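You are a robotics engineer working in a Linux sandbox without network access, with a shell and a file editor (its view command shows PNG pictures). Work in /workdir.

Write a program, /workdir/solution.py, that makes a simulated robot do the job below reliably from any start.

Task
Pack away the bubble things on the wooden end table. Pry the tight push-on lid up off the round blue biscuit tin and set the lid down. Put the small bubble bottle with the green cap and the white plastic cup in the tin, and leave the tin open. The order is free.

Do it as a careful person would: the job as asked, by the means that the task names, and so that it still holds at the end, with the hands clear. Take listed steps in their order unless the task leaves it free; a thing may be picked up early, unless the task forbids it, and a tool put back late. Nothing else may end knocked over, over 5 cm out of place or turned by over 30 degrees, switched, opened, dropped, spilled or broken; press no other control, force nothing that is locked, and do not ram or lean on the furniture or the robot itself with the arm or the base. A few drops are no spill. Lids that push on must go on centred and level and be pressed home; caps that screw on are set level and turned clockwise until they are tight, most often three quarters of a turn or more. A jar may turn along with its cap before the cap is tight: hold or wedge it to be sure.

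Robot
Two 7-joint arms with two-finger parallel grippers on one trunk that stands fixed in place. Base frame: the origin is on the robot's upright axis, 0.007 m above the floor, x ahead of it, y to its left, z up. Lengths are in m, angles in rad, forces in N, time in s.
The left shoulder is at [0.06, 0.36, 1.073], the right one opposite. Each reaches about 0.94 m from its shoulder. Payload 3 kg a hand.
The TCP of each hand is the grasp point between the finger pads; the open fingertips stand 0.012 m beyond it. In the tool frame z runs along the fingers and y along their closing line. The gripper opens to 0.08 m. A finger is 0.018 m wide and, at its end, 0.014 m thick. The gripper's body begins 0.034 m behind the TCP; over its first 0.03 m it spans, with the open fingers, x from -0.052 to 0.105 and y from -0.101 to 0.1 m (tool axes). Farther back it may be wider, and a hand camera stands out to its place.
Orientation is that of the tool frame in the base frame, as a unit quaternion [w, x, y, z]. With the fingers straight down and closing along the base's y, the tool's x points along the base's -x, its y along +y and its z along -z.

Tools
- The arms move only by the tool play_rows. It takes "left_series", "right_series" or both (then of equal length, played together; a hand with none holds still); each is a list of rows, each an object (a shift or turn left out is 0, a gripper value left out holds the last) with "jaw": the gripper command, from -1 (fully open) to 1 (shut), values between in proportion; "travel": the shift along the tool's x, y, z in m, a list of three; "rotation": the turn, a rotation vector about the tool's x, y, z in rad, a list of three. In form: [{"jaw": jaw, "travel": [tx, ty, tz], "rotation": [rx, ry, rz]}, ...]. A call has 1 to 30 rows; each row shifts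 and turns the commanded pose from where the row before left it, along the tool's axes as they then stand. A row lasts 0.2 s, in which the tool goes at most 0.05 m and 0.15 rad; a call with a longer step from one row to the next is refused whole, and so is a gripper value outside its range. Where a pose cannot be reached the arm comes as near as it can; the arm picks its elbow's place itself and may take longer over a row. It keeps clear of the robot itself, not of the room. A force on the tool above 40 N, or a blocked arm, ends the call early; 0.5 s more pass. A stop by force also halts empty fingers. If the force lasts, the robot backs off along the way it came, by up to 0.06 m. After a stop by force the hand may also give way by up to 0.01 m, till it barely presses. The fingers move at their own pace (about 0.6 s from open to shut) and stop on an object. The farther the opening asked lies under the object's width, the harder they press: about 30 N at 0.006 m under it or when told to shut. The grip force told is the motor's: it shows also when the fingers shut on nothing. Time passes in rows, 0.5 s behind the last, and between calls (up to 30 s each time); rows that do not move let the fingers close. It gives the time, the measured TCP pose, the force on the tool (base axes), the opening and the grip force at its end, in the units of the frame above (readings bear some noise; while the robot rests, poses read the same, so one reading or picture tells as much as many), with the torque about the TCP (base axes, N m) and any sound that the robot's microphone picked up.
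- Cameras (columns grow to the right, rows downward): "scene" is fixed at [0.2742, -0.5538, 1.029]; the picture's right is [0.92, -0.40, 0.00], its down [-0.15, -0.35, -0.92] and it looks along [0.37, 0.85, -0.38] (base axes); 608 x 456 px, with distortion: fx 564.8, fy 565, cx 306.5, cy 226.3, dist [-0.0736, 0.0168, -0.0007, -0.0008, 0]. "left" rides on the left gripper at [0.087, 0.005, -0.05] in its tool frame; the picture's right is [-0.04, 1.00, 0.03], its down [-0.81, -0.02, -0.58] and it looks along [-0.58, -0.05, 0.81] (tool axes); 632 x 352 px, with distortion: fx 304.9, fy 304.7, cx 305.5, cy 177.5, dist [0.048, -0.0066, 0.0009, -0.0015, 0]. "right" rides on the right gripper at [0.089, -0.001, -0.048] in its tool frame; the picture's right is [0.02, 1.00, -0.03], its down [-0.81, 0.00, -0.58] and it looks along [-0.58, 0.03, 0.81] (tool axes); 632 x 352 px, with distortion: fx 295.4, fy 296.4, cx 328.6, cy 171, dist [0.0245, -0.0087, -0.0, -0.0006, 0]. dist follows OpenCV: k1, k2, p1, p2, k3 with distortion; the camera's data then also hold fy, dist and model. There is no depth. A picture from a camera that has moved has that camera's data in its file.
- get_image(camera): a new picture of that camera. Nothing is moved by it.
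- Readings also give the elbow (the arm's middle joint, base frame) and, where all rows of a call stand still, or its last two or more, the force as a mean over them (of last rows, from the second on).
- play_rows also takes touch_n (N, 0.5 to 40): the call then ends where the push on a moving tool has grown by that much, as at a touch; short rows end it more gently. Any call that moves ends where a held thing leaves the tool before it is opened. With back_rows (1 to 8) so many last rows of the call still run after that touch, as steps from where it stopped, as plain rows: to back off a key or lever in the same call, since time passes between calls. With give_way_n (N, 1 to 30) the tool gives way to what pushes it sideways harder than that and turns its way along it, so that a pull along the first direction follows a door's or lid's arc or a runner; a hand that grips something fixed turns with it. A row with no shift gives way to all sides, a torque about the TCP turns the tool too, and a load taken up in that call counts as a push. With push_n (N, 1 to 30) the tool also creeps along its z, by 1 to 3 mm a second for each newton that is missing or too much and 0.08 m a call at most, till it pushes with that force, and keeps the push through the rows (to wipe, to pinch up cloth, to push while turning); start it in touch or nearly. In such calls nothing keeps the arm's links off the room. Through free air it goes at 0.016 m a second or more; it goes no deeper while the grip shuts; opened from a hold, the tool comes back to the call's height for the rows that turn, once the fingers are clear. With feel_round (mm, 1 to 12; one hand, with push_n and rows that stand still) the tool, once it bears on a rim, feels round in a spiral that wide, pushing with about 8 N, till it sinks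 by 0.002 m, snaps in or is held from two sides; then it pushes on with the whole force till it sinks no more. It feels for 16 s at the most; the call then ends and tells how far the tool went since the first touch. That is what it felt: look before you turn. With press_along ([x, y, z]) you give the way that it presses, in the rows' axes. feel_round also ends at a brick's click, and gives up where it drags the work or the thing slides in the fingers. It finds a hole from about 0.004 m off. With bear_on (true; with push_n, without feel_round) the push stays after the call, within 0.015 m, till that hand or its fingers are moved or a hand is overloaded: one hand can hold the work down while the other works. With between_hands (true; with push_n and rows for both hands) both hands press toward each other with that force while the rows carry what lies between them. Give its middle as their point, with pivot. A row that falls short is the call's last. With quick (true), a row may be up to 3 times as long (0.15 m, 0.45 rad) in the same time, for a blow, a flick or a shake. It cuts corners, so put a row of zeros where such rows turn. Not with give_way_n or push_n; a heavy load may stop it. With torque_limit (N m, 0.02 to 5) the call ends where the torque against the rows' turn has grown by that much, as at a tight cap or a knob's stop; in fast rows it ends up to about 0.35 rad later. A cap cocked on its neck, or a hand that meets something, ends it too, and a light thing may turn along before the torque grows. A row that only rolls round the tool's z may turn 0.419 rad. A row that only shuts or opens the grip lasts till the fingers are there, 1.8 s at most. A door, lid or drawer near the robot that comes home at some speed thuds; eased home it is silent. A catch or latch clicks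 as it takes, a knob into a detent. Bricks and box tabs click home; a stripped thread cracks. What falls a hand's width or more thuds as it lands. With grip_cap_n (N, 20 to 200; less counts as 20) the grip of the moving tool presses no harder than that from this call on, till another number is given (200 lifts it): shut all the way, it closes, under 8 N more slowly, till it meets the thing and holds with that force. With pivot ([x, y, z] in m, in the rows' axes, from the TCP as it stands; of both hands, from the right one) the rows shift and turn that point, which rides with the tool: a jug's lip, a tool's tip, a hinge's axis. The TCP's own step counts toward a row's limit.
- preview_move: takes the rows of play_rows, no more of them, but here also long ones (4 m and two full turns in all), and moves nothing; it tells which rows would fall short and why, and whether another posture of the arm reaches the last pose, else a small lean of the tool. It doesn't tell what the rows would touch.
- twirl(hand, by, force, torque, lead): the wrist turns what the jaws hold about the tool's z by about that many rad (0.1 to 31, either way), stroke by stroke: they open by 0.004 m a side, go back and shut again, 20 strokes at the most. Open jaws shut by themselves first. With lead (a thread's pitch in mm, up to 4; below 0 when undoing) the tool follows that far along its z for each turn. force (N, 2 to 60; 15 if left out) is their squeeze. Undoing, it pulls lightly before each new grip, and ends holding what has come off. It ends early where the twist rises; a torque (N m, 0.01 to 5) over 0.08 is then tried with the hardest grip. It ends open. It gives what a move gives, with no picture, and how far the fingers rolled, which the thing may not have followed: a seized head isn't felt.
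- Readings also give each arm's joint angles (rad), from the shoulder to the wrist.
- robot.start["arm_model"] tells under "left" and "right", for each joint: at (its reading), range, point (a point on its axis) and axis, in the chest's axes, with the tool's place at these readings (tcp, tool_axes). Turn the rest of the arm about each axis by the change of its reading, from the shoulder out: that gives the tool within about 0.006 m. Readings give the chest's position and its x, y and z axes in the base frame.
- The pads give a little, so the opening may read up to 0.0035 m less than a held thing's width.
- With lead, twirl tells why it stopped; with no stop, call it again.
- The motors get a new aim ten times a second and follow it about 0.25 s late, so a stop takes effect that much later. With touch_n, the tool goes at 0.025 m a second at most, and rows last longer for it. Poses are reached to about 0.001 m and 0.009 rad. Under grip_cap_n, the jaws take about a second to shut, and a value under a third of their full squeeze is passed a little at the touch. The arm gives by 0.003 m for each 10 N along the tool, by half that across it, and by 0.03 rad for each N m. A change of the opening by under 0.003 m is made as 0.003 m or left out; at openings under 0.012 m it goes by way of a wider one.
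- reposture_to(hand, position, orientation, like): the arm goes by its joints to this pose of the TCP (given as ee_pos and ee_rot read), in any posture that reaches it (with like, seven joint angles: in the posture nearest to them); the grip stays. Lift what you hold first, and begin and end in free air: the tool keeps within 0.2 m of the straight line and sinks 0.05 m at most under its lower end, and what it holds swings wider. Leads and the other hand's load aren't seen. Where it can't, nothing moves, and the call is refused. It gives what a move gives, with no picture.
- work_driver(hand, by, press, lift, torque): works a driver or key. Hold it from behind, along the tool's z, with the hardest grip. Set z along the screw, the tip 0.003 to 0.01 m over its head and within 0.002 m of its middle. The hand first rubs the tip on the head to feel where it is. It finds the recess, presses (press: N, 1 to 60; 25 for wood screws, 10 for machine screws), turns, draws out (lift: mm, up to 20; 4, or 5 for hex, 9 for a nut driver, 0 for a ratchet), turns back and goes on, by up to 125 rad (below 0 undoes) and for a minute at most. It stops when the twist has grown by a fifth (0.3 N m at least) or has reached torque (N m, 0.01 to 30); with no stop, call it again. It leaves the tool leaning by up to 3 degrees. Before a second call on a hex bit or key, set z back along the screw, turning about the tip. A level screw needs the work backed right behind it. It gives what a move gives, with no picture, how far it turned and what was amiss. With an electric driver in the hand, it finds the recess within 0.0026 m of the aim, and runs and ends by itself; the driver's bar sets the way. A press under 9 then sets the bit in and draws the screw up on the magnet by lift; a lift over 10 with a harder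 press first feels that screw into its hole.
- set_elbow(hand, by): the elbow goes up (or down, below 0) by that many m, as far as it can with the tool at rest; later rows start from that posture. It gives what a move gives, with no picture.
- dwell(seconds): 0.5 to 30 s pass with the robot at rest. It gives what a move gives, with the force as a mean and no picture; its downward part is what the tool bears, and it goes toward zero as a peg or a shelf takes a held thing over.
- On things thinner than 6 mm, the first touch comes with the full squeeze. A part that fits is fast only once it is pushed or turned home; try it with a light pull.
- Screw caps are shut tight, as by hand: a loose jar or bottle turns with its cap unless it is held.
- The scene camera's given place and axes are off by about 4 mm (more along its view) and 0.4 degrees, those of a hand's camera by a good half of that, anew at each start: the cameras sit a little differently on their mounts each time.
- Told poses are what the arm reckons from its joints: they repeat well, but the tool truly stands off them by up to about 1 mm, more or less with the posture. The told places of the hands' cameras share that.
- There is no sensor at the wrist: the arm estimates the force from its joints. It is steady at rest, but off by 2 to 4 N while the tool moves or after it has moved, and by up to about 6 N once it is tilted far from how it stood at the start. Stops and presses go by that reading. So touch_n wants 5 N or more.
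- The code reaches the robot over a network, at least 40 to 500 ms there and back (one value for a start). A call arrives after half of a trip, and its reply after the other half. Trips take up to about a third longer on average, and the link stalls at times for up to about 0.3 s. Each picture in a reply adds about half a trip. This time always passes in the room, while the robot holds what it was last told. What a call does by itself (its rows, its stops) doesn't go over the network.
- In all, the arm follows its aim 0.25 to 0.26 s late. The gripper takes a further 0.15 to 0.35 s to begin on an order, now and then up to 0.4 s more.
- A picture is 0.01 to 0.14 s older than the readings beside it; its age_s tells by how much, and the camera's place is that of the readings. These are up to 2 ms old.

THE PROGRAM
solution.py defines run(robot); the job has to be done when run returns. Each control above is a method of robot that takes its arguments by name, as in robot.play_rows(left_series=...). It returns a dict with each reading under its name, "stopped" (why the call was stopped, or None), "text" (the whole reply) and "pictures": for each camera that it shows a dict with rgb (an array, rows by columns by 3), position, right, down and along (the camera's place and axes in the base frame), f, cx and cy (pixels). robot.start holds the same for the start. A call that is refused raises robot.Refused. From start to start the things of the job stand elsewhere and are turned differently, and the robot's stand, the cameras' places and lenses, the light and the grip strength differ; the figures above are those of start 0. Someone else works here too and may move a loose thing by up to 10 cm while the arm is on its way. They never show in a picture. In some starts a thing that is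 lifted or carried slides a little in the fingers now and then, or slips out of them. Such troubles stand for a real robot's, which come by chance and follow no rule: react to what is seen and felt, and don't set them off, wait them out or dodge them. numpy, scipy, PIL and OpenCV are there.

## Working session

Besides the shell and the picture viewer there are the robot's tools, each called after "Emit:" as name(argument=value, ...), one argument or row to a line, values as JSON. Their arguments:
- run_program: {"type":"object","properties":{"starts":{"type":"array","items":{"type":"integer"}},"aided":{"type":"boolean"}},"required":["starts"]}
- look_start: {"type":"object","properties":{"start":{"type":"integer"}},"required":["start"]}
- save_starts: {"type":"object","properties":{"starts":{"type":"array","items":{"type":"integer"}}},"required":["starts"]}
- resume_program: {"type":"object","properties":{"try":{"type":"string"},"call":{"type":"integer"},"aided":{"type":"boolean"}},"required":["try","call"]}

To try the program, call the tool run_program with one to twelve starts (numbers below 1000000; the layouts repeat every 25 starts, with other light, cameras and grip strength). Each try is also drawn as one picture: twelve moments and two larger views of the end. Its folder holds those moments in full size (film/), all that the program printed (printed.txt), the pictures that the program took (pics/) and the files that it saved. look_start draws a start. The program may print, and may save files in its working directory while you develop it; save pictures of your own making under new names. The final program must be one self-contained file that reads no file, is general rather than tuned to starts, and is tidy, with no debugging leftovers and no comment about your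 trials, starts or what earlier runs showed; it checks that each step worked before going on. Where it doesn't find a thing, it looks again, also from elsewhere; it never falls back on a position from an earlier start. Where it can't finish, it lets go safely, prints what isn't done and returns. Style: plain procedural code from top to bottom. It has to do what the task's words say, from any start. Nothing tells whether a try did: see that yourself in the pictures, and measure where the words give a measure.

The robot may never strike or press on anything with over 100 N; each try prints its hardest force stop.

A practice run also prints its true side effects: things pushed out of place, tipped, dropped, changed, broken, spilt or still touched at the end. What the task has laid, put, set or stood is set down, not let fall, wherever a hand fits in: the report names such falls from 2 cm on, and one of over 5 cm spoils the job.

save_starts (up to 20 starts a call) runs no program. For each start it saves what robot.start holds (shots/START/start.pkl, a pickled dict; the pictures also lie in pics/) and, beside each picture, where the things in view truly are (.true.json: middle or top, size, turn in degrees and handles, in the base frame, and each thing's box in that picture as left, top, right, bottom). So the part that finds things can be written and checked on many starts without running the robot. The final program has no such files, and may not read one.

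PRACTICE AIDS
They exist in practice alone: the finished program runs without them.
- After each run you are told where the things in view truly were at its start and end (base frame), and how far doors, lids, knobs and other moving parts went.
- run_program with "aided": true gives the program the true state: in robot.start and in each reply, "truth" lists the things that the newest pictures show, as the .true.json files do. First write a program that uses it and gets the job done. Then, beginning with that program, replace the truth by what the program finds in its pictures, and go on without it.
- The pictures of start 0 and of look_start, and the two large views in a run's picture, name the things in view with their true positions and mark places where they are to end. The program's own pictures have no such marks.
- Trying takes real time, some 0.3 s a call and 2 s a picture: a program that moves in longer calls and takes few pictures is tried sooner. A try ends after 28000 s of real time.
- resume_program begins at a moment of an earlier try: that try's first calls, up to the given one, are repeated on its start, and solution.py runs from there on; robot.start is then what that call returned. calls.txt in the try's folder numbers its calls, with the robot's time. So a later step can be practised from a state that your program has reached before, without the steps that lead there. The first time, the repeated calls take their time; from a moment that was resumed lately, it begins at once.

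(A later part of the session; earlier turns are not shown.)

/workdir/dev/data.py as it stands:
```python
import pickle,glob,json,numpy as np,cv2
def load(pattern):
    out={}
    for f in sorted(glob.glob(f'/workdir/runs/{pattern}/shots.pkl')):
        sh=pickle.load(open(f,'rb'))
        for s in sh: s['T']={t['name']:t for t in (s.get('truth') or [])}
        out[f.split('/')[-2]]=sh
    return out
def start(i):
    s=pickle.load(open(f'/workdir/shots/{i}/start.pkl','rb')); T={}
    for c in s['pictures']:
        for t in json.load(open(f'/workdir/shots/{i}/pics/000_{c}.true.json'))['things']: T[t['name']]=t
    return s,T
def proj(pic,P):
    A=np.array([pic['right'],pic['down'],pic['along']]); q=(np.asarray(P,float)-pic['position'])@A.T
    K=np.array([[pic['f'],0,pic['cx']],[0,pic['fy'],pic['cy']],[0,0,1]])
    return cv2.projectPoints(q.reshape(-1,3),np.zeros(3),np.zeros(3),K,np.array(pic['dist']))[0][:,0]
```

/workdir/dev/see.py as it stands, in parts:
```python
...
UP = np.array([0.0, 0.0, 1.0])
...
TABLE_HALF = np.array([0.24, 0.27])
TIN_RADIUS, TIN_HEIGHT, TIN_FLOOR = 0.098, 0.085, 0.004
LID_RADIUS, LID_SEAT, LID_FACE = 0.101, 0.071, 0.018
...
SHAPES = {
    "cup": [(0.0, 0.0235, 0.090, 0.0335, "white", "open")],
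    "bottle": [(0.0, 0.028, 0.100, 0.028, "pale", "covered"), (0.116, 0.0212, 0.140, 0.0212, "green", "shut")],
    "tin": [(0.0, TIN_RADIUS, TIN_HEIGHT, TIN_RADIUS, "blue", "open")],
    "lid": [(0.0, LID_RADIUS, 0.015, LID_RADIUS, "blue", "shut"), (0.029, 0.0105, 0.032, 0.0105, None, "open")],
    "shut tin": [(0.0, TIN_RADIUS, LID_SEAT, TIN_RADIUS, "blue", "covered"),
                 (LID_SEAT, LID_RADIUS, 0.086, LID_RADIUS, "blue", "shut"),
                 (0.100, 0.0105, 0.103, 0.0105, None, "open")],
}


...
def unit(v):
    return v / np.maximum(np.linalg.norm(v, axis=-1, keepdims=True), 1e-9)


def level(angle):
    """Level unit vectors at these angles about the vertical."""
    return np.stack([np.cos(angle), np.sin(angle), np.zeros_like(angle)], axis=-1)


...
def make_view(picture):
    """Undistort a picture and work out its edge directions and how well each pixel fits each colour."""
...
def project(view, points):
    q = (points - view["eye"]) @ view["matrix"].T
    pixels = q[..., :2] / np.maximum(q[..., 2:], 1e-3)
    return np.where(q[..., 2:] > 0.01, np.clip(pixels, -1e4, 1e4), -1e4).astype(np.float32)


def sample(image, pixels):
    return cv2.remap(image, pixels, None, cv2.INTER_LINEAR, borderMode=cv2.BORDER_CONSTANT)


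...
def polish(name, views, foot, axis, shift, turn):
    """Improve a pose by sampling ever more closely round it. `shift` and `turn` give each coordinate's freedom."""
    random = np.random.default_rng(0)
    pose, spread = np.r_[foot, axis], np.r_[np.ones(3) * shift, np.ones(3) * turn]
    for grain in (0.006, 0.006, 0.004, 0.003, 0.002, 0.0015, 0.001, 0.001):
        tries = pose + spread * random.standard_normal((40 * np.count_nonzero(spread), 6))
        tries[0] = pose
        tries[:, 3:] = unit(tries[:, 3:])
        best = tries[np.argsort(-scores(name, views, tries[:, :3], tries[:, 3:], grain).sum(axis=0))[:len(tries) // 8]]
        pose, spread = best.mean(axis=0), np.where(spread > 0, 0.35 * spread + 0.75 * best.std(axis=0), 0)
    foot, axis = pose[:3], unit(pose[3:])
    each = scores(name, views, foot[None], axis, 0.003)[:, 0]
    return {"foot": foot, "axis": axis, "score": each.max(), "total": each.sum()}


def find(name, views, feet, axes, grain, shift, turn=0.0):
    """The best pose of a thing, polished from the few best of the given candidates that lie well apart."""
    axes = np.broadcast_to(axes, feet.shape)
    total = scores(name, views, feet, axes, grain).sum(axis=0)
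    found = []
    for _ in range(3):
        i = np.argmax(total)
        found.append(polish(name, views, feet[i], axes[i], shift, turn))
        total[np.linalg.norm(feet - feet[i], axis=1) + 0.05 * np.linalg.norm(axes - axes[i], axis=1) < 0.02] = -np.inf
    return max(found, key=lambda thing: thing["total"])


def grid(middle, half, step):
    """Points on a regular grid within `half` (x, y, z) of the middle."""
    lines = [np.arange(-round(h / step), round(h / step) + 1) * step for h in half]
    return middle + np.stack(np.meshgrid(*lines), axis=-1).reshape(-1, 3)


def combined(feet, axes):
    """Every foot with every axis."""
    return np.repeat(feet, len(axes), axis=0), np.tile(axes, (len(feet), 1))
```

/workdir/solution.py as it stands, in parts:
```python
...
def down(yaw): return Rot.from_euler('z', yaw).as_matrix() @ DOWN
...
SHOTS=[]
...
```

View /workdir/dev/z.png

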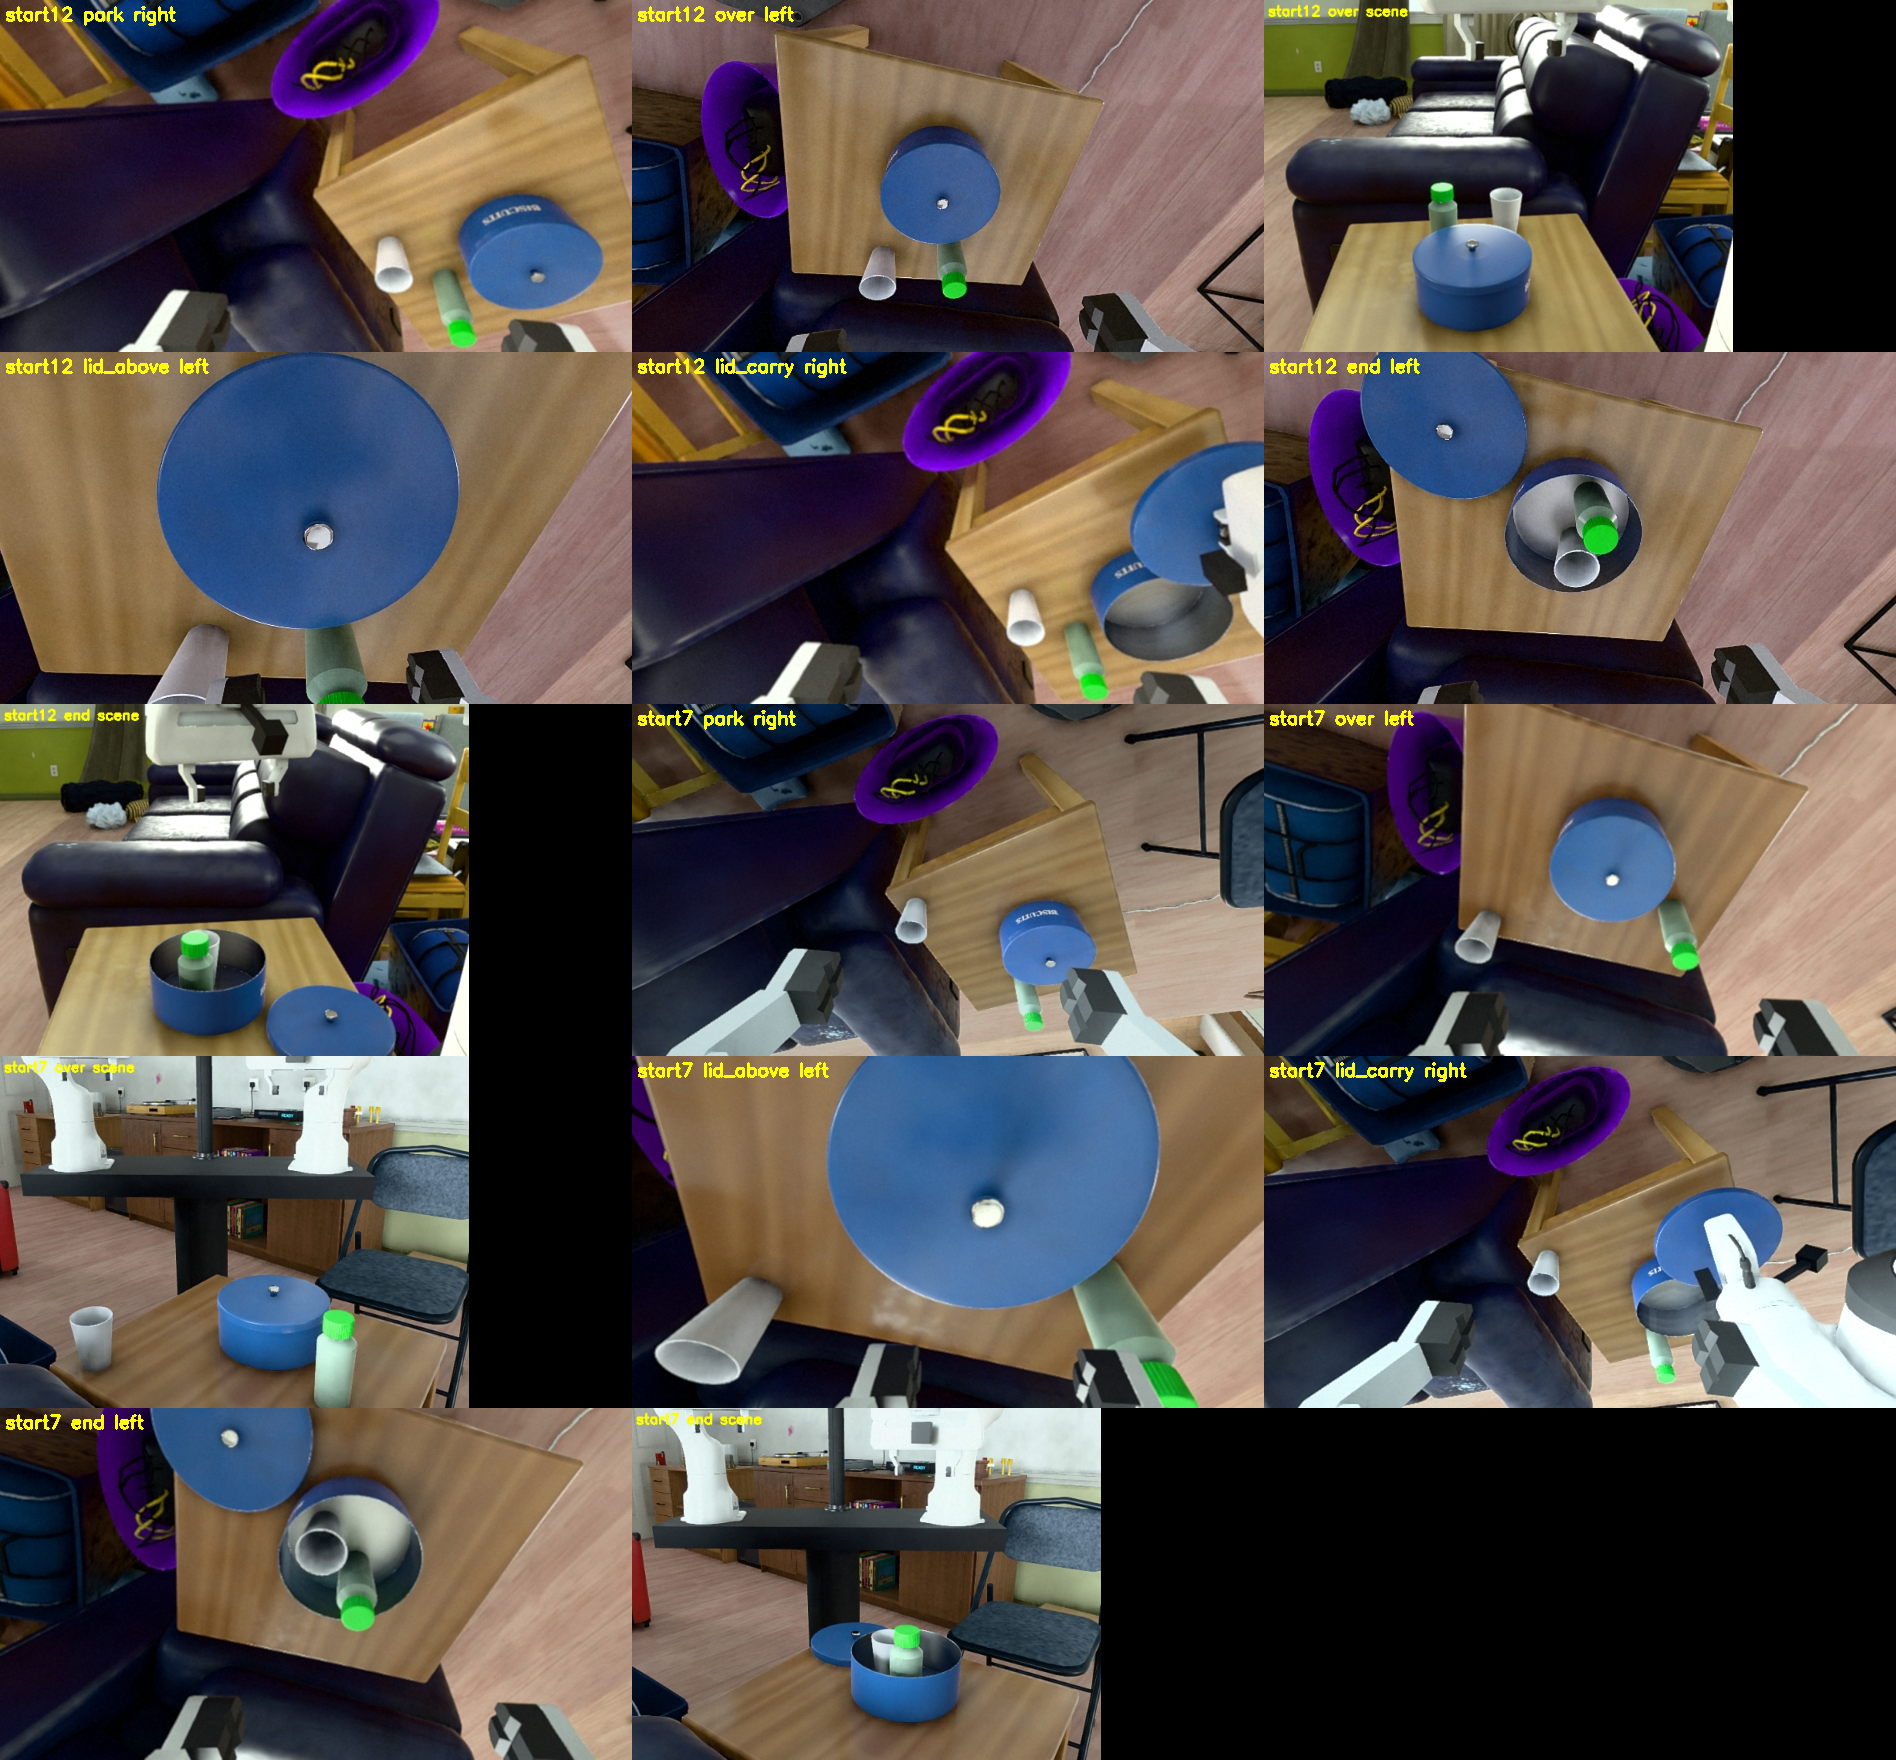

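```bash
cd /workdir && cp dev/see.py dev/see_old.py && python3 - <<'E'
s=open('dev/see.py').read()
s=s.replace('''    "shut tin": [(0.0, TIN_RADIUS, LID_SEAT, TIN_RADIUS, "blue", "covered"),
                 (LID_SEAT, LID_RADIUS, 0.086, LID_RADIUS, "blue", "shut"),
                 (0.100, 0.0105, 0.103, 0.0105, None, "open")],
}
''','''    "tin base": [(0.0, TIN_RADIUS, 0.03, TIN_RADIUS, "blue", "covered")],
}
SEEN = 0.45  # the least score at which a thing counts as seen
''')
s=s.replace('''"score": each.max(), "total": each.sum()}''','''"score": np.sort(each)[-2:].mean(), "total": each.sum()}''')
s=s.replace('''def find(name, views, feet, axes, grain, shift, turn=0.0):
    """The best pose of a thing, polished from the few best of the given candidates that lie well apart."""
    axes = np.broadcast_to(axes, feet.shape)
''','''def colour_votes(name, views, feet, axes):
    """A quick first test of many poses: how many points inside the shape show its colour."""
    side = unit(np.cross(axes, [0.0, 0.6, 0.8]))
    votes = np.zeros(len(feet))
    for low, r_low, high, r_high, colour, _ in SHAPES[name]:
        for i, way in enumerate([side, -side, np.cross(axes, side), np.cross(side, axes)] if colour else []):
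            points = feet + (low + (0.3, 0.8)[i % 2] * (high - low)) * axes + 0.7 * r_low * way
            for view in views:
                pixels = project(view, points)[:, None]
                votes += np.concatenate([sample(view["colours"][colour], pixels[k:k + 30000])[:, 0]
                                         for k in range(0, len(pixels), 30000)])
    return votes


def find(name, views, feet, axes, grain, shift, turn=0.0):
    """The best pose of a thing, polished from the few best of the given candidates that lie well apart."""
    axes = np.broadcast_to(axes, feet.shape)
    if name in SHAPES:
        likely = np.argsort(-colour_votes(name, views, feet, axes))[:3000]
        feet, axes = feet[likely], axes[likely]
''')
open('dev/see.py','w').write(s)
E
cat > dev/t6.py <<'E'
import sys,time; sys.path.insert(0,'/workdir/dev')
from data import *; from see import *
np.set_printoptions(precision=1,suppress=True,linewidth=200)
def foot(T,n): t=T[n]; return np.array([*t['centre'][:2],t['foot_top_z'][0]])
for i in range(25):
    s,T=start(i); t0=time.time(); V=[make_view(p) for p in s['pictures'].values()]
    G=grid(np.array([.6,0,.55]),(.39,.81,.24),.03)
    f=find('tin',V,G,UP,.03,.015); c=foot(T,'biscuit tin'); dt=time.time()-t0
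    g=find('tin',V,G[np.linalg.norm(G[:,:2]-c[:2],axis=1)>.2],UP,.03,.015)
    print(i,1000*(f['foot']-c),'%.2f %.2f  false %.2f %.2f  %.1fs'%(f['score'],f['total'],g['score'],g['total'],dt))
E
python3 dev/t6.py
```

```text
0 [-1.  -0.5  1.1] 0.80 2.08  false 0.37 0.89  0.4s
1 [0.1 0.5 4. ] 0.91 2.30  false 0.31 0.69  0.3s
2 [ 2.2 -3.8 -1. ] 0.52 1.35  false 0.29 0.70  0.3s
3 [ 4.7  0.3 -2.4] 0.87 2.35  false 0.28 0.57  0.3s
4 [-0.4 -0.4  2.9] 0.85 2.09  false 0.32 0.78  0.3s
5 [ 1.6 -0.3  0.9] 0.74 2.06  false 0.32 0.63  0.3s
6 [0.5 0.2 3.5] 0.76 1.97  false 0.29 0.59  0.3s
7 [1.7 2.  4.5] 0.88 2.34  false 0.26 0.51  0.3s
8 [ 2.4 -1.7  0.8] 0.78 1.98  false 0.32 0.67  0.3s
9 [ 0.4 -3.1  1. ] 0.85 2.15  false 0.29 0.63  0.3s
10 [ 0.4  1.2 -1.3] 0.89 2.45  false 0.32 0.77  0.3s
11 [-1.2 -2.8  3.5] 0.86 2.29  false 0.18 0.50  0.3s
12 [ 2.2 -0.3  0.7] 0.88 2.10  false 0.33 0.79  0.3s
13 [-2.4 -0.8  2.9] 0.85 1.91  false 0.24 0.49  0.3s
14 [ 0.2 -1.8  5.4] 0.82 2.08  false 0.33 0.76  0.3s
15 [ 1.  -0.5  2. ] 0.56 1.45  false 0.21 0.41  0.3s
16 [1.9 0.4 4.1] 0.88 2.27  false 0.28 0.57  0.3s
17 [1.  1.2 1.4] 0.85 2.37  false 0.27 0.58  0.3s
18 [-1.   1.1  2.8] 0.93 2.26  false 0.37 0.87  0.3s
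19 [-1.3 -1.3  2.6] 0.85 2.15  false 0.31 0.67  0.3s
20 [-1.5 -3.9  4.3] 0.71 1.94  false 0.23 0.56  0.3s
21 [ 0.4 -3.1  3.8] 0.85 2.48  false 0.35 0.75  0.3s
22 [ 0.3 -1.8 -0.9] 0.69 1.85  false 0.27 0.54  0.3s
23 [ 3.5 -2.1  0.5] 0.74 2.03  false 0.30 0.62  0.3s
24 [ 1.2 -0.6  3.9] 0.82 2.35  false 0.32 0.65  0.3s
```

```bash
cd /workdir && cat > dev/act.py <<'E'


# ---------------------------------------------------------------- moving
# A pose of the tool is (x, y, z, yaw, pitch, roll), with the three angles counted from fingers straight down.

DOWN = np.diag([-1.0, 1.0, -1.0])
SHOULDERS = {"left": np.array([0.06, 0.36, 1.073]), "right": np.array([0.06, -0.36, 1.073])}
OTHER = {"left": "right", "right": "left"}
TRAVEL_HEIGHT = 0.24  # over the table, the hand is clear of all that stands on it


def heading(hand, points):
    """The direction from a hand's shoulder to each point."""
    return np.arctan2(points[..., 1] - SHOULDERS[hand][1], points[..., 0] - SHOULDERS[hand][0])


def tool_axes(poses):
    return Rotation.from_euler("ZYX", poses[..., 3:]).as_matrix() @ DOWN


def tool_pose(job):
    reading, hand = job["reading"], job["hand"]
    axes = Rotation.from_quat(np.roll(reading[hand + "_ee_rot"], -1)).as_matrix()
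    return np.r_[reading[hand + "_ee_pos"], Rotation.from_matrix(axes @ DOWN).as_euler("ZYX")]


def shifted(poses, shift):
    return poses + np.concatenate([shift, 0 * shift], axis=-1)


def raised(pose, z):
    return np.r_[pose[:2], max(pose[2], z), pose[3:]]


def backed_off(poses, distance):
    """Poses drawn back as steeply as can be without moving along the fingers' closing line."""
    closing = tool_axes(poses)[..., 1]
    return shifted(poses, distance * unit(UP - closing[..., 2:] * closing))


def rows_through(poses, step, turn):
    rows = []
    for start, end in zip(poses, poses[1:]):
        count = int(max(np.linalg.norm(end[:3] - start[:3]) / step, abs(end[3:] - start[3:]).sum() / turn)) + 1
        axes = tool_axes(np.linspace(start, end, count + 1))
        for before, after in zip(axes, axes[1:]):
            rows.append({"travel": ((end[:3] - start[:3]) @ before / count).tolist(),
                         "rotation": Rotation.from_matrix(before.T @ after).as_rotvec().tolist()})
    return rows


def play(job, rows, **options):
    for i in range(0, len(rows), 30):
        job["reading"] = job["robot"].play_rows(**{job["hand"] + "_series": rows[i:i + 30]}, **options)
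        if job["reading"]["stopped"]:
            break


def is_at(job, pose, within):
    error = tool_pose(job) - pose
    return np.linalg.norm(error[:3]) < within and abs(error[3:]).max() < 10 * within


def move(job, pose, step=0.04, **options):
    """Go straight to the pose, and tell whether the hand got there."""
    if not is_at(job, pose, 0.0005):
        play(job, rows_through([tool_pose(job), pose], step, 0.12), **options)
    return is_at(job, pose, 0.005)


def travel(job, pose):
    """Take the empty hand to the pose; over more than a short way, above everything on the table."""
    safe = job["table"]["foot"][2] + TRAVEL_HEIGHT
    stops = [pose] if is_at(job, pose, 0.02) else [raised(tool_pose(job), safe), raised(pose, safe), pose]
    return all(move(job, stop) for stop in stops)


def feel_down(job, pose, beyond):
    """Go gently down to the pose and a little beyond until something is touched; tell how far short that was."""
    for _ in range(2):
        move(job, backed_off(pose, -beyond), 0.005, touch_n=6)
        short = tool_pose(job)[2] - pose[2]
        if short < 0.005:
            break
    return short


def in_reach(job, stops):
    rows = rows_through([tool_pose(job)] + stops, 0.3, 0.6)
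    return "fall short" not in job["robot"].preview_move(**{job["hand"] + "_series": rows})["text"]


def rest(job, yaw):
    """Draw the hand back high near its shoulder, with its camera facing along the yaw."""
    place = SHOULDERS[job["hand"]] + 0.36 * level(job["bearings"][job["hand"]]) - 0.07 * UP
    move(job, np.r_[place, yaw, 0, 0])


def use_hand(job, hand):
    """Make this the working hand. The other one rests where it overlooks the table."""
    if hand != job["hand"]:
        resting = SHOULDERS[job["hand"]] + 0.27 * level(job["bearings"][job["hand"]])
        way = job["table"]["foot"] - resting
        move(job, raised(tool_pose(job), job["table"]["foot"][2] + TRAVEL_HEIGHT))
        rest(job, np.arctan2(way[1], way[0]))
        job["hand"] = hand


# ---------------------------------------------------------------- surveying

SWINGS = (0.0, 0.8, -0.8)  # the sides from which the table is looked at in turn


def look(job, *cameras):
    return [make_view(job["robot"].get_image(camera=camera)["pictures"][camera]) for camera in cameras]


def overview(job, swing):
    """Views of the table: from the working hand held high over it and, the first time, from the other cameras."""
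    middle = job["table"]["foot"]
    yaw = heading(job["hand"], middle) + swing
    travel(job, np.r_[middle - 0.16 * level(yaw) + 0.43 * UP, yaw, 0.26, 0])
    return look(job, job["hand"]) if swing else look(job, job["hand"], OTHER[job["hand"]], "scene")


def find_table(job):
    """Find the tin anywhere before the robot, and then the table top under it."""
    space = grid(np.array([0.6, 0.0, 0.55]), (0.39, 0.81, 0.24), 0.03)
    tin = find("tin", [make_view(p) for p in job["reading"]["pictures"].values()], space, UP, 0.03, 0.015)
    for swing in SWINGS:
        if tin["score"] < SEEN:
            for job["hand"] in SHOULDERS:
                rest(job, swing)
            tin = find("tin", look(job, "left", "right", "scene"), space, UP, 0.03, 0.015)
    if tin["score"] < SEEN:
        raise RuntimeError("the biscuit tin isn't to be seen")
    job["table"] = tin
    job["hand"] = "right" if tin["foot"][1] > 0 else "left"
    use_hand(job, OTHER[job["hand"]])
    views = []
    for swing in SWINGS:
        views += overview(job, swing)
        tin = polish("tin", views, tin["foot"], UP, 0.004, 0.0)
        poses = combined(grid(tin["foot"], (0.2, 0.2, 0), 0.015), level(np.radians(np.arange(0, 180, 3))))
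        table = find("table", views, *poses, 0.02, (0.008, 0.008, 0), (0.03, 0.03, 0))
        if table["score"] > SEEN:
            job["table"] = table
            return
    raise RuntimeError("the table's edges aren't to be made out")


def is_upright(thing):
    return thing["axis"][2] > 0.985


def from_tin(job, feet):
    return np.linalg.norm(feet[..., :2] - job["things"]["tin"]["foot"][:2], axis=-1)


def search(job, name, views):
    """Look for a thing over the whole table: standing or, failing that, fallen over."""
    floor = grid(job["table"]["foot"], (0.36, 0.36, 0), 0.012 if name in ("tin", "lid") else 0.008)
    if name == "lid":
        seat = job["things"]["tin"]["foot"] + LID_SEAT * UP
        mouth = project(views[0], grid(seat + LID_FACE * UP, (0.06, 0.06, 0), 0.02))
        if sample(views[0]["colours"]["blue"], mouth[None]).mean() > 0.5:
            floor = np.vstack([floor, grid(seat, (0.012, 0.012, 0), 0.012)])
    elif name != "tin":
        floor[from_tin(job, floor) < TIN_RADIUS, 2] += TIN_FLOOR
    best = find(name, views, floor, UP, 0.01, (0.005, 0.005, 0))
    if name == "tin" or best["score"] > 0.65:
        return best
    around = level(np.radians(np.arange(0, 360, 15)))
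    if name == "lid":
        axes = np.vstack([UP] + [UP * np.cos(lean) + around * np.sin(lean) for lean in (0.25, 0.5, 0.75)])
        feet = grid(job["table"]["foot"] + 0.06 * UP, (0.3, 0.3, 0.04), 0.02)
        fallen = find(name, views, *combined(feet, axes), 0.02, 0.008, (0.08, 0.08, 0))
    else:
        low, r_low, high, r_high = SHAPES[name][0][:4]
        axes = unit(around + UP * (r_high - r_low) / (high - low))
        fallen = find(name, views, *combined(floor + r_low * UP, axes), 0.01, (0.005, 0.005, 0), (0.08, 0.08, 0))
    return fallen if fallen["total"] > 1.1 * best["total"] else best


def search_near(name, views, known):
    """Look for a thing again within a hand's width of where it was, at the same height and lying as it did."""
    turn = 0.0 if is_upright(known) else (0.05, 0.05, 0)
    return find(name, views, grid(known["foot"], (0.12, 0.12, 0), 0.005), known["axis"], 0.006, (0.003, 0.003, 0), turn)


def survey(job):
    """Find where everything is now. What doesn't show is looked for again from other sides."""
    views, job["unseen"] = [], ["tin", "lid", "cup", "bottle"]
    for swing in SWINGS:
        views += overview(job, swing)
        for name in list(job["unseen"]):
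            if name == "tin" or "tin" not in job["unseen"]:
                thing = search(job, name, views)
                if thing["score"] > SEEN:
                    job["things"][name] = thing
                    job["unseen"].remove(name)
        if not job["unseen"]:
            return
    if "tin" in job["unseen"]:
        raise RuntimeError("the biscuit tin isn't to be seen")


# ---------------------------------------------------------------- planning
# A grip is (height, angle): how far above the thing's foot the fingers take it, and how far they slant to its axis.

HANDLING = {
    "lid": {"height": 0.031, "angles": (0, 12, -12), "hover": 0.10, "force": 200, "widths": (0.014, 0.026)},
    "cup": {"height": 0.072, "angles": (0, 8, 16, 24, 32, 45, 55, -12, -45, -55, -65), "hover": 0.06, "force": 20,
            "widths": (0.048, 0.072)},
    "bottle": {"height": 0.128, "angles": (0, 8, 16, 24, 32, 45, 55, 65, -12, -45, -55, -65), "hover": 0.06,
               "force": 200, "widths": (0.034, 0.06)},
}
# What has to be kept clear of: (inner radius, outer radius, top). The cup and the bottle get a margin.
SOLIDS = {"tin": [(0.094, TIN_RADIUS, TIN_HEIGHT)], "lid": [(-1, LID_RADIUS, LID_FACE), (-1, 0.011, 0.032)],
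          "cup": [(-1, 0.04, 0.09)], "bottle": [(-1, 0.035, 0.112), (-1, 0.028, 0.14)]}
AMPLE_ROOM, LEAST_ROOM = 0.02, 0.002
SPINS = np.radians(np.arange(-180, 180, 10))


def block(x, y, z, step):
    lines = [np.linspace(a, b, int((b - a) / step) + 2) for a, b in (x, y, z)]
    return np.stack(np.meshgrid(*lines), axis=-1).reshape(-1, 3)


def hand_points():
    """The open hand in the tool frame: fingers, body, camera and wrist."""
    finger = np.vstack([block((-0.01, 0.01), (0.04, 0.054), (-0.005, 0.012), 0.015),
                        block((-0.011, 0.011), (0.04, 0.066), (-0.03, -0.017), 0.015)])
    return np.vstack([finger, finger * [1, -1, 1],
                      block((-0.052, 0.035), (-0.101, 0.101), (-0.048, -0.034), 0.015),
                      block((-0.052, 0.035), (-0.101, 0.101), (-0.1, -0.07), 0.03),
                      block((0.05, 0.11), (-0.022, 0.022), (-0.058, -0.032), 0.02),
                      block((-0.05, 0.05), (-0.05, 0.05), (-0.27, -0.13), 0.04)])


def outline(name):
    """Points on a thing's ends in its own frame; the first is its foot."""
    points = [np.zeros((1, 3))]
    for low, r_low, high, r_high, _, _ in SHAPES[name]:
        for height, radius in ((low, r_low), (high, r_high)):
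            points += [r * level(SPINS[::1 if r > 0.05 else 3]) + height * UP for r in np.arange(radius, 0.01, -0.04)]
    return np.vstack(points)


def held_points(name, grip):
    """A thing's outline in the tool frame, set forward as far as it takes to clear the palm."""
    points = (outline(name) - grip[0] * UP) @ tool_axes(np.array([0, 0, 0, 0, -grip[1], 0]))
    return points + max(0.0, -0.031 - points[:, 2].min()) * UP


def holding_poses(name, grip, feet, axis, spins):
    """Poses of the tool that hold a thing by the grip: for each foot, one for each spin about the thing's axis."""
    lean = Rotation.from_euler("ZY", [np.arctan2(axis[1], axis[0]), np.arccos(min(axis[2], 1.0))])
    turns = lean * Rotation.from_euler("ZY", [[spin, -grip[1]] for spin in spins])
    places = feet[:, None] - turns.as_matrix() @ DOWN @ held_points(name, grip)[0]
    return np.concatenate(np.broadcast_arrays(places, turns.as_euler("ZYX")), axis=-1).reshape(-1, 6)


def in_world(points, poses):
    return poses[:, None, :3] + points @ tool_axes(poses).transpose(0, 2, 1)


def inset(job, points):
    """How far inside the table's edges each point lies."""
    along = job["table"]["axis"]
    return (TABLE_HALF - abs((points - job["table"]["foot"]) @ np.array([along, np.cross(UP, along)]).T)).min(axis=-1)


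def room_among_things(job, name, points):
    """For each set of points, its least distance from any thing but the named one."""
    room = np.full(len(points), np.inf)
    for other, thing in job["things"].items():
        if other != name:
            height = (points - thing["foot"]) @ thing["axis"]
            radius = np.linalg.norm(points - thing["foot"] - height[..., None] * thing["axis"], axis=-1)
            for inner, outer, top in SOLIDS[other]:
                across, along = np.maximum(radius - outer, inner - radius), np.maximum(height - top, -0.005 - height)
                gap = np.where((across > 0) & (along > 0), np.hypot(across, along), np.maximum(across, along))
                room = np.minimum(room, gap.min(axis=-1))
    return room


def room_for_hand(job, name, poses):
    """The hand's clearance from the things, from the table top and from furniture that may stand beside it."""
    points = in_world(hand_points(), poses)
    height = points[..., 2] - job["table"]["foot"][2]
    beside = np.maximum(inset(job, points) + 0.06, height - 0.21)
    return np.minimum(room_among_things(job, name, points), np.minimum(height, beside).min(axis=-1))


def free_spots(job, name, in_tin):
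    """Feet on which the thing could stand, in the tin or on the table, and the room it has there."""
    if in_tin:
        feet = job["things"]["tin"]["foot"] + TIN_FLOOR * UP + np.vstack([r * level(SPINS[::2]) for r in (0.04, 0.048)])
    else:
        feet = grid(job["table"]["foot"], (0.26, 0.26, 0), 0.007 if name == "lid" else 0.02)
        feet = feet[(inset(job, feet) > 0.073) & (from_tin(job, feet) > TIN_RADIUS + SHAPES[name][0][1])]
    room = room_among_things(job, name, feet[:, None] + outline(name))
    if not in_tin:
        room = np.minimum(room, inset(job, feet) - 0.073)
    return feet[room > LEAST_ROOM], room[room > LEAST_ROOM]


def ranked_holds(job, name, hand, grip, feet, axis, room):
    """Ways for the hand to hold the thing at any of the feet, the roomiest and least contorted first."""
    poses = holding_poses(name, grip, feet, axis, SPINS)
    fingers = np.tile(tool_axes(poses[:len(SPINS)])[:, :, 2], (len(feet), 1))
    wrist = poses[:, :3] - 0.207 * fingers - SHOULDERS[hand]
    ahead = np.sum(wrist * fingers, axis=1)
    stretch = np.hypot(ahead, np.linalg.norm(wrist - ahead[:, None] * fingers, axis=1) - 0.088)
    twist, slant = abs(poses[:, 3] - heading(hand, poses)), np.arccos(np.clip(-fingers[:, 2], -1, 1))
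    way = np.linalg.norm(poses[:, :2] - job["things"][name]["foot"][:2], axis=1)
    cost = 0.003 * twist + 0.008 * slant + 0.01 * way + 0.05 * np.maximum(stretch - 0.66, 0)
    room = np.minimum(np.repeat(room, len(SPINS)), AMPLE_ROOM)
    usable = np.flatnonzero((stretch < 0.705) & (twist < 1.95) & (slant < 1.2))
    usable = usable[np.argsort((cost - room)[usable])[:200]]
    if len(usable):
        for distance in (0.0, 0.03) if axis[2] < 1 else (0.0,):
            room[usable] = np.minimum(room[usable], room_for_hand(job, name, backed_off(poses[usable], distance)))
    holds = [{"pose": poses[i], "spin": SPINS[i % len(SPINS)], "room": room[i], "merit": room[i] - cost[i]}
             for i in usable if room[i] > LEAST_ROOM]
    return sorted(holds, key=lambda hold: -hold["merit"])


def ranked_plans(job, name, in_tin):
    """Ways to pick the thing up and stand it in the tin or on the table, the best first."""
    thing, (feet, room), plans = job["things"][name], free_spots(job, name, in_tin), []
    for hand in SHOULDERS if len(feet) else ():
        for angle in np.radians(HANDLING[name]["angles"]):
            grip = (HANDLING[name]["height"], angle)
            picks = ranked_holds(job, name, hand, grip, thing["foot"][None], thing["axis"], [AMPLE_ROOM])
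            places = picks and ranked_holds(job, name, hand, grip, feet, UP, room)
            if places:
                ends = [picks[0]["merit"], places[0]["merit"]]
                plans.append({"name": name, "in tin": in_tin, "hand": hand, "grip": grip, "pick": picks[0],
                              "place": places[0], "merit": min(ends) + 0.25 * sum(ends) + 0.002 * (hand == job["hand"])})
    return sorted(plans, key=lambda plan: -plan["merit"])


def choose_plan(job, names):
    """What to do next. The lid comes first; a thing that can't go straight into the tin is first stood up."""
    plans = []
    for name in ["lid"] if "lid" in names else names:
        if name not in job["unseen"]:
            plans += ranked_plans(job, name, name != "lid")[:6]
            if name != "lid" and not is_upright(job["things"][name]):
                plans += ranked_plans(job, name, False)[:6]
    safe = job["table"]["foot"][2] + TRAVEL_HEIGHT
    for plan in sorted(plans, key=lambda plan: min(plan["pick"]["room"], plan["place"]["room"]) < 0.008):
        use_hand(job, plan["hand"])
        pick, place = plan["pick"]["pose"], plan["place"]["pose"]
        if in_reach(job, [raised(pick, safe), pick, raised(pick, safe), raised(place, safe), place]):
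            return plan
    return None


# ---------------------------------------------------------------- handling

def open_hand(job):
    play(job, [{"jaw": -1}])
    job["picked from"] = None


def is_held(job, name):
    """Whether the thing is still between the fingers; after a stop they first get time to close."""
    if job["reading"]["stopped"]:
        job["reading"] = job["robot"].dwell(seconds=0.8)
    least, most = HANDLING[name]["widths"]
    return least < job["reading"][job["hand"] + "_width"] < most


def carry(job, name, pose, step=0.025):
    """Move with a load, going on after a stop as long as the load is there."""
    for _ in range(3):
        arrived = move(job, pose, step)
        if not is_held(job, name):
            return False
        if arrived:
            return True
    raise RuntimeError(f"the arm can't carry the {name} where it has to go")


def line_up(job, plan):
    """Hover over the thing until two close looks agree. Gives the gripping pose, or None if the thing has gone."""
    name, looks = plan["name"], 0
    while looks < 5:
        known = job["things"][name]
        pose = holding_poses(name, plan["grip"], known["foot"][None], known["axis"], [plan["pick"]["spin"]])[0]
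        if not travel(job, backed_off(pose, HANDLING[name]["hover"])):
            return None
        seen, looks = search_near(name, look(job, job["hand"]), known), looks + 1
        moved = seen["foot"] - known["foot"]
        if seen["score"] < SEEN or np.linalg.norm(moved) > 0.018:
            return None
        job["things"][name] = seen
        if looks > 1 and np.linalg.norm(moved) < 0.003:
            return shifted(pose, moved)
    return None


def take(job, plan):
    """Close the fingers on the thing, and tell whether they hold it."""
    name = plan["name"]
    pose = line_up(job, plan)
    if pose is None:
        print(f"The {name} isn't where it was seen; looking again.")
        return False
    # After a finger has met the thing on the way down, the next tries go a little to either side.
    pose = shifted(pose, (0, 0.003, -0.003)[job["bumps"] % 3] * tool_axes(pose)[:, 1])
    if name == "lid":
        short = feel_down(job, pose, 0.018)
        ready = abs(short) < 0.013 and move(job, backed_off(tool_pose(job), 0.001))
        if ready and is_upright(job["things"][name]):
            for thing in [job["table"], *job["things"].values()]:
                thing["foot"] = thing["foot"] + (short + 0.001) * UP
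    else:
        ready = feel_down(job, pose, 0.0) < 0.005
        job["bumps"] += not ready
        seen = search_near(name, look(job, job["hand"]), job["things"][name])
        ready = ready and (seen["score"] < SEEN or np.linalg.norm(seen["foot"] - job["things"][name]["foot"]) < 0.012)
    if ready:
        job["picked from"] = tool_pose(job)
        play(job, [{"jaw": 1}], grip_cap_n=HANDLING[name]["force"])
        if is_held(job, name):
            return True
        open_hand(job)
    print(f"No hold on the {name}; looking again.")
    move(job, backed_off(pose, HANDLING[name]["hover"]), 0.02)
    return False


def pry(job):
    """Lever the gripped lid up on one side and lift it off, more steeply each time if the tin comes along."""
    seated, tin = tool_pose(job), job["things"]["tin"]
    tin["foot"] = job["things"]["lid"]["foot"] - LID_SEAT * UP
    for angle in (0.04, 0.08, -0.08, 0.14):
        levered = seated + [0, 0, LID_RADIUS * abs(angle), 0, 0, angle]
        if not (carry(job, "lid", levered, 0.002) and carry(job, "lid", shifted(seated, 0.04 * UP), 0.008)):
            return False
        feet = np.array([tin["foot"], tin["foot"] + 0.04 * UP])
        standing, lifted = scores("tin base", look(job, OTHER[job["hand"]], "scene"), feet, UP, 0.008).sum(axis=0)
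        if standing > lifted:
            return True
        feel_down(job, seated, 0.003)
    raise RuntimeError("the lid won't come off the tin")


def grip_as_seen(job, name, grip, views):
    """The grip as it is now: the same one, unless the thing has plainly swung round in the fingers."""
    pose = tool_pose(job)
    heights, angles = np.meshgrid(grip[0] + np.arange(-0.012, 0.025, 0.004), grip[1] + np.radians(np.arange(-72, 73, 3)))
    heights, angles = heights.reshape(-1, 1), angles.reshape(-1, 1)
    x, _, z = tool_axes(pose).T
    axes = -np.sin(angles) * x - np.cos(angles) * z
    each = scores(name, views, pose[:3] - heights * axes, axes, 0.005)
    total, swung = each.sum(axis=0), abs(angles[:, 0] - grip[1]) > 0.16
    i = np.argmax(total)
    if swung[i] and each[:, i].max() > SEEN and total[i] > 1.1 * total[~swung].max():
        return heights[i, 0], angles[i, 0]
    return grip


def others_moved(job, name, views):
    """Check on the things that aren't in the hand, note any that stands elsewhere now, and tell whether one did."""
    moved = False
    for other, known in job["things"].items():
        if other != name:
            seen = search_near(other, views, known)
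            before = scores(other, views, known["foot"][None], known["axis"], 0.006).sum()
            if seen["score"] > 0.55 and seen["total"] > before + 0.4 and np.linalg.norm(seen["foot"] - known["foot"]) > 0.012:
                job["things"][other], moved = seen, True
    return moved


def carry_over(job, name, grip, pose):
    """Carry the thing to above the pose, no higher than it takes to clear everything on the way."""
    points = np.vstack([hand_points()[::2], held_points(name, grip)])
    start = tool_pose(job)
    for z in max(pose[2], job["picked from"][2]) + np.arange(0.04, 0.2, 0.01):
        path = in_world(points, np.linspace(raised(start, z), raised(pose, z), 16))
        if min(room_among_things(job, name, path).min(), path[..., 2].min() - job["table"]["foot"][2]) > 0.025:
            break
    return carry(job, name, raised(start, z), 0.02) and carry(job, name, raised(pose, z))


def put(job, plan):
    """Stand the held thing in its place and let go. Tells whether it was still in the hand until then."""
    name, grip, blocked = plan["name"], plan["grip"], []
    for _ in range(6):
        feet, room = free_spots(job, name, plan["in tin"])
        holds = ranked_holds(job, name, job["hand"], grip, feet, UP, room) if len(feet) else []
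        poses = [h["pose"] for h in holds if all(np.linalg.norm((h["pose"] - b)[:2]) > 0.025 for b in blocked)]
        top = job["table"]["foot"][2] + TRAVEL_HEIGHT
        pose = next((p for p in poses[:60:5] if in_reach(job, [raised(tool_pose(job), top), raised(p, top), p])), None)
        if pose is None and plan["in tin"]:
            plan["in tin"] = False
            continue
        if pose is None:
            break
        if not carry_over(job, name, grip, pose):
            return False
        views = look(job, job["hand"], OTHER[job["hand"]], "scene")
        planned, grip = grip, grip_as_seen(job, name, grip, views)
        if others_moved(job, name, views[1:]) or grip != planned:
            print(f"Something has shifted; choosing the {name}'s place anew.")
            continue
        above = tool_pose(job)
        short = feel_down(job, pose, 0.018)
        if not is_held(job, name):
            return False
        if short < 0.03:
            open_hand(job)
            move(job, raised(tool_pose(job), top), 0.025)
            return True
        blocked.append(pose)
        if not carry(job, name, above):
            return False
    raise RuntimeError(f"there is no way to set the {name} down in its place")


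def let_go_safely(job):
    """Set back what is in the hand where it came from, and lift the hand clear."""
    if job["table"] is not None:
        safe = job["table"]["foot"][2] + TRAVEL_HEIGHT
        if job["picked from"] is not None:
            move(job, raised(tool_pose(job), safe), 0.02)
            move(job, raised(job["picked from"], safe), 0.025)
            feel_down(job, job["picked from"], 0.01)
            open_hand(job)
        move(job, raised(tool_pose(job), safe), 0.025)


# ---------------------------------------------------------------- the job

def unfinished(job):
    """The things that haven't been set down by the hand and then seen standing where they belong."""
    names = []
    for name in ("lid", "cup", "bottle"):
        if name in job["set down"] and name not in job["unseen"] and is_upright(job["things"][name]):
            apart = from_tin(job, job["things"][name]["foot"])
            if apart > 0.18 if name == "lid" else apart < 0.08:
                continue
        names.append(name)
    return names


def run(robot):
    job = {"robot": robot, "reading": robot.start, "hand": "left", "table": None, "things": {}, "unseen": [],
           "set down": set(), "picked from": None, "bumps": 0,
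           "bearings": {hand: heading(hand, np.array(robot.start[hand + "_ee_pos"])) for hand in SHOULDERS}}
    try:
        find_table(job)
        survey(job)
        for _ in range(14):
            plan = choose_plan(job, unfinished(job))
            if plan is None:
                break
            name = plan["name"]
            if take(job, plan):
                job["set down"].discard(name)
                on_tin = name == "lid" and from_tin(job, job["things"]["lid"]["foot"]) < 0.025
                if (not on_tin or pry(job)) and put(job, plan):
                    job["set down"].add(name)
                    print(f"Set the {name} down {'in the tin' if plan['in tin'] else 'on the table'}.")
                else:
                    print(f"The {name} has slipped out of the fingers; looking for it.")
                    open_hand(job)
            survey(job)
    except (RuntimeError, robot.Refused) as problem:
        print("Stopping:", problem)
        let_go_safely(job)
    for name in unfinished(job):
        print(f"Not done: the {name} hasn't been set down {'on the table' if name == 'lid' else 'in the tin'}.")
    if not unfinished(job):
        print("Done: the lid lies on the table, and the cup and the bottle stand in the open tin.")
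E
cat > dev/shim.py <<'E'


# ---- development logging only
import pickle, time
_run, _search, _near, _gas, _choose, _feel, _scores = run, search, search_near, grip_as_seen, choose_plan, feel_down, scores
LOG=[]; TRUE={}; SHOTS=[]; JOB={}
KEY={'cup':'plastic cup','bottle':'bubble bottle','tin':'biscuit tin','lid':'lid'}
np.set_printoptions(precision=3,suppress=True,linewidth=200)
def log(*a):
    with open('log.txt','a') as f: f.write(f"{JOB.get('clock',0):6.1f} "+' '.join(str(x) for x in a)+'\n')
def err(name,th):
    t=TRUE.get(KEY[name])
    o=f"{name} {th['foot']} ax {th['axis']} score {th['score']:.2f} total {th['total']:.2f}"
    if t:
        mid=th['foot']+th['axis']*{'cup':.045,'bottle':.068,'tin':.0425,'lid':.016}[name]
        o+=f" ERR {np.round(1000*(mid-t['centre']),1)} tilt {t['tilt']}"
    return o
def search(job,name,views):
    t=time.process_time(); r=_search(job,name,views); log('search',len(views),err(name,r),'%.1fs'%(time.process_time()-t)); return r
def search_near(name,views,known):
    r=_near(name,views,known); log('near',len(views),err(name,r)); return r
def grip_as_seen(job,name,grip,views):
    r=_gas(job,name,grip,views); t=TRUE.get(KEY[name],{}); log('grip',name,np.array(grip),'->',np.array(r),'true tilt',t.get('tilt'),'rel',np.array(t.get('centre',[0,0,0]))-tool_pose(job)[:3]); return r
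def choose_plan(job,names):
    t=time.process_time(); r=_choose(job,names); log('PLAN',names,r and (r['name'],r['in tin'],r['hand'],np.round(np.degrees(r['grip'][1])),r['pick']['pose'],round(r['pick']['room'],3),r['place']['pose'],round(r['place']['room'],3)),'table',job['table']['foot'],'%.2f'%job['table']['score'],'%.1fs'%(time.process_time()-t)); return r
def feel_down(job,pose,beyond):
    r=_feel(job,pose,beyond); log('feel',pose,'short %.4f'%r); return r
def scores(name,views,feet,axes,grain):
    r=_scores(name,views,feet,axes,grain)
    if name=='tin base': log('tinbase',r.sum(0),r.ravel())
    return r
class Spy:
    def __init__(s,r): s.r=r; s.start=r.start; s.Refused=r.Refused
    def __getattr__(s,n):
        def call(**k):
            o=getattr(s.r,n)(**k)
            if 'clock' in o: JOB['clock']=o['clock']; JOB['last']={a:b for a,b in o.items() if a not in('pictures','truth','text')}
            for t in o.get('truth') or []: TRUE[t['name']]=t
            if n=='get_image': SHOTS.append(dict(tag=str(JOB.get('clock')),cam=k['camera'],pic=o['pictures'][k['camera']],truth=o.get('truth'),state=JOB.get('last')))
            if n=='preview_move' and 'short' in o['text']: log('preview',o['text'][:150])
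            if n=='play_rows':
                h='left' if 'left_series' in k else 'right'; rows=k[h+'_series']
                snd=[l for l in o['text'].split('\n') if 'heard' in l]
                if o['stopped'] or snd or 'jaw' in rows[0]: log('  play',h,len(rows),rows[0].get('jaw'),o[h+'_ee_pos'],'w',o[h+'_width'],'F',o[h+'_contact_force'],(o['stopped'] or '')[:90],snd)
            return o
        return call
_print=print
def print(*a): log('PRINT',*a); _print(*a)
def run(robot):
    try: (globals().get('prepare') or (lambda r:None))(robot); _run(Spy(robot))
    finally: pickle.dump(SHOTS,open('shots.pkl','wb'))
E
cat dev/see.py dev/act.py dev/shim.py > solution.py && python3 -c "import solution" && wc -l dev/see.py dev/act.py
```

```text
  205 dev/see.py
  580 dev/act.py
  785 total
```

Emit:
run_program(
  starts=[0,7],
  aided=true,
)

```text
start 0: the program ran to its end; ended at 137 s after 99 calls; force stops 0; side effects: none; picture: runs/009_start0/film.png
truly, at the start (base frame, m): biscuit tin middle [0.641, 0.21, 0.565], turned -40.0 degrees; bubble bottle middle [0.579, 0.061, 0.591], turned -77.0 degrees; plastic cup middle [0.65, -0.053, 0.568], turned -81.0 degrees; lid middle [0.641, 0.21, 0.611], turned -40.0 degrees; bubble bottle cap middle [0.579, 0.061, 0.651], turned -77.0 degrees
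truly, at the end (base frame, m): biscuit tin middle [0.642, 0.211, 0.565], turned -40.0 degrees; bubble bottle middle [0.622, 0.177, 0.595], turned -67.0 degrees; plastic cup middle [0.633, 0.258, 0.572], turned -109.0 degrees; bubble bottle cap middle [0.622, 0.177, 0.655], turned -67.0 degrees
Set the lid down on the table.
The cup isn't where it was seen; looking again.
Set the bottle down in the tin.
Set the cup down in the tin.
Done: the lid lies on the table, and the cup and the bottle stand in the open tin.

start 7: the program ran to its end; ended at 115 s after 87 calls; force stops 0; side effects: none; picture: runs/009_start7/film.png
truly, at the start (base frame, m): biscuit tin middle [0.636, 0.202, 0.568], turned -39.0 degrees; bubble bottle middle [0.803, 0.285, 0.594], turned -102.0 degrees; plastic cup middle [0.729, -0.097, 0.571], turned -160.0 degrees; lid middle [0.636, 0.202, 0.614], turned -39.0 degrees; bubble bottle cap middle [0.803, 0.285, 0.654], turned -102.0 degrees
truly, at the end (base frame, m): biscuit tin middle [0.636, 0.202, 0.568], turned -39.0 degrees; bubble bottle middle [0.665, 0.23, 0.598], turned -102.0 degrees; plastic cup middle [0.606, 0.178, 0.575], turned -100.0 degrees; bubble bottle cap middle [0.665, 0.23, 0.658], turned -102.0 degrees; lid middle [0.454, 0.093, 0.543], turned -29.0 degrees
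truly, parts that move: recliner sofa door side release lever turns from 0 (shut) to 35 (open) degrees: -0 at the start, -0 to -0 on the way, -0 at the end
Set the lid down on the table.
Set the bottle down in the tin.
Set the cup down in the tin.
Done: the lid lies on the table, and the cup and the bottle stand in the open tin.
```

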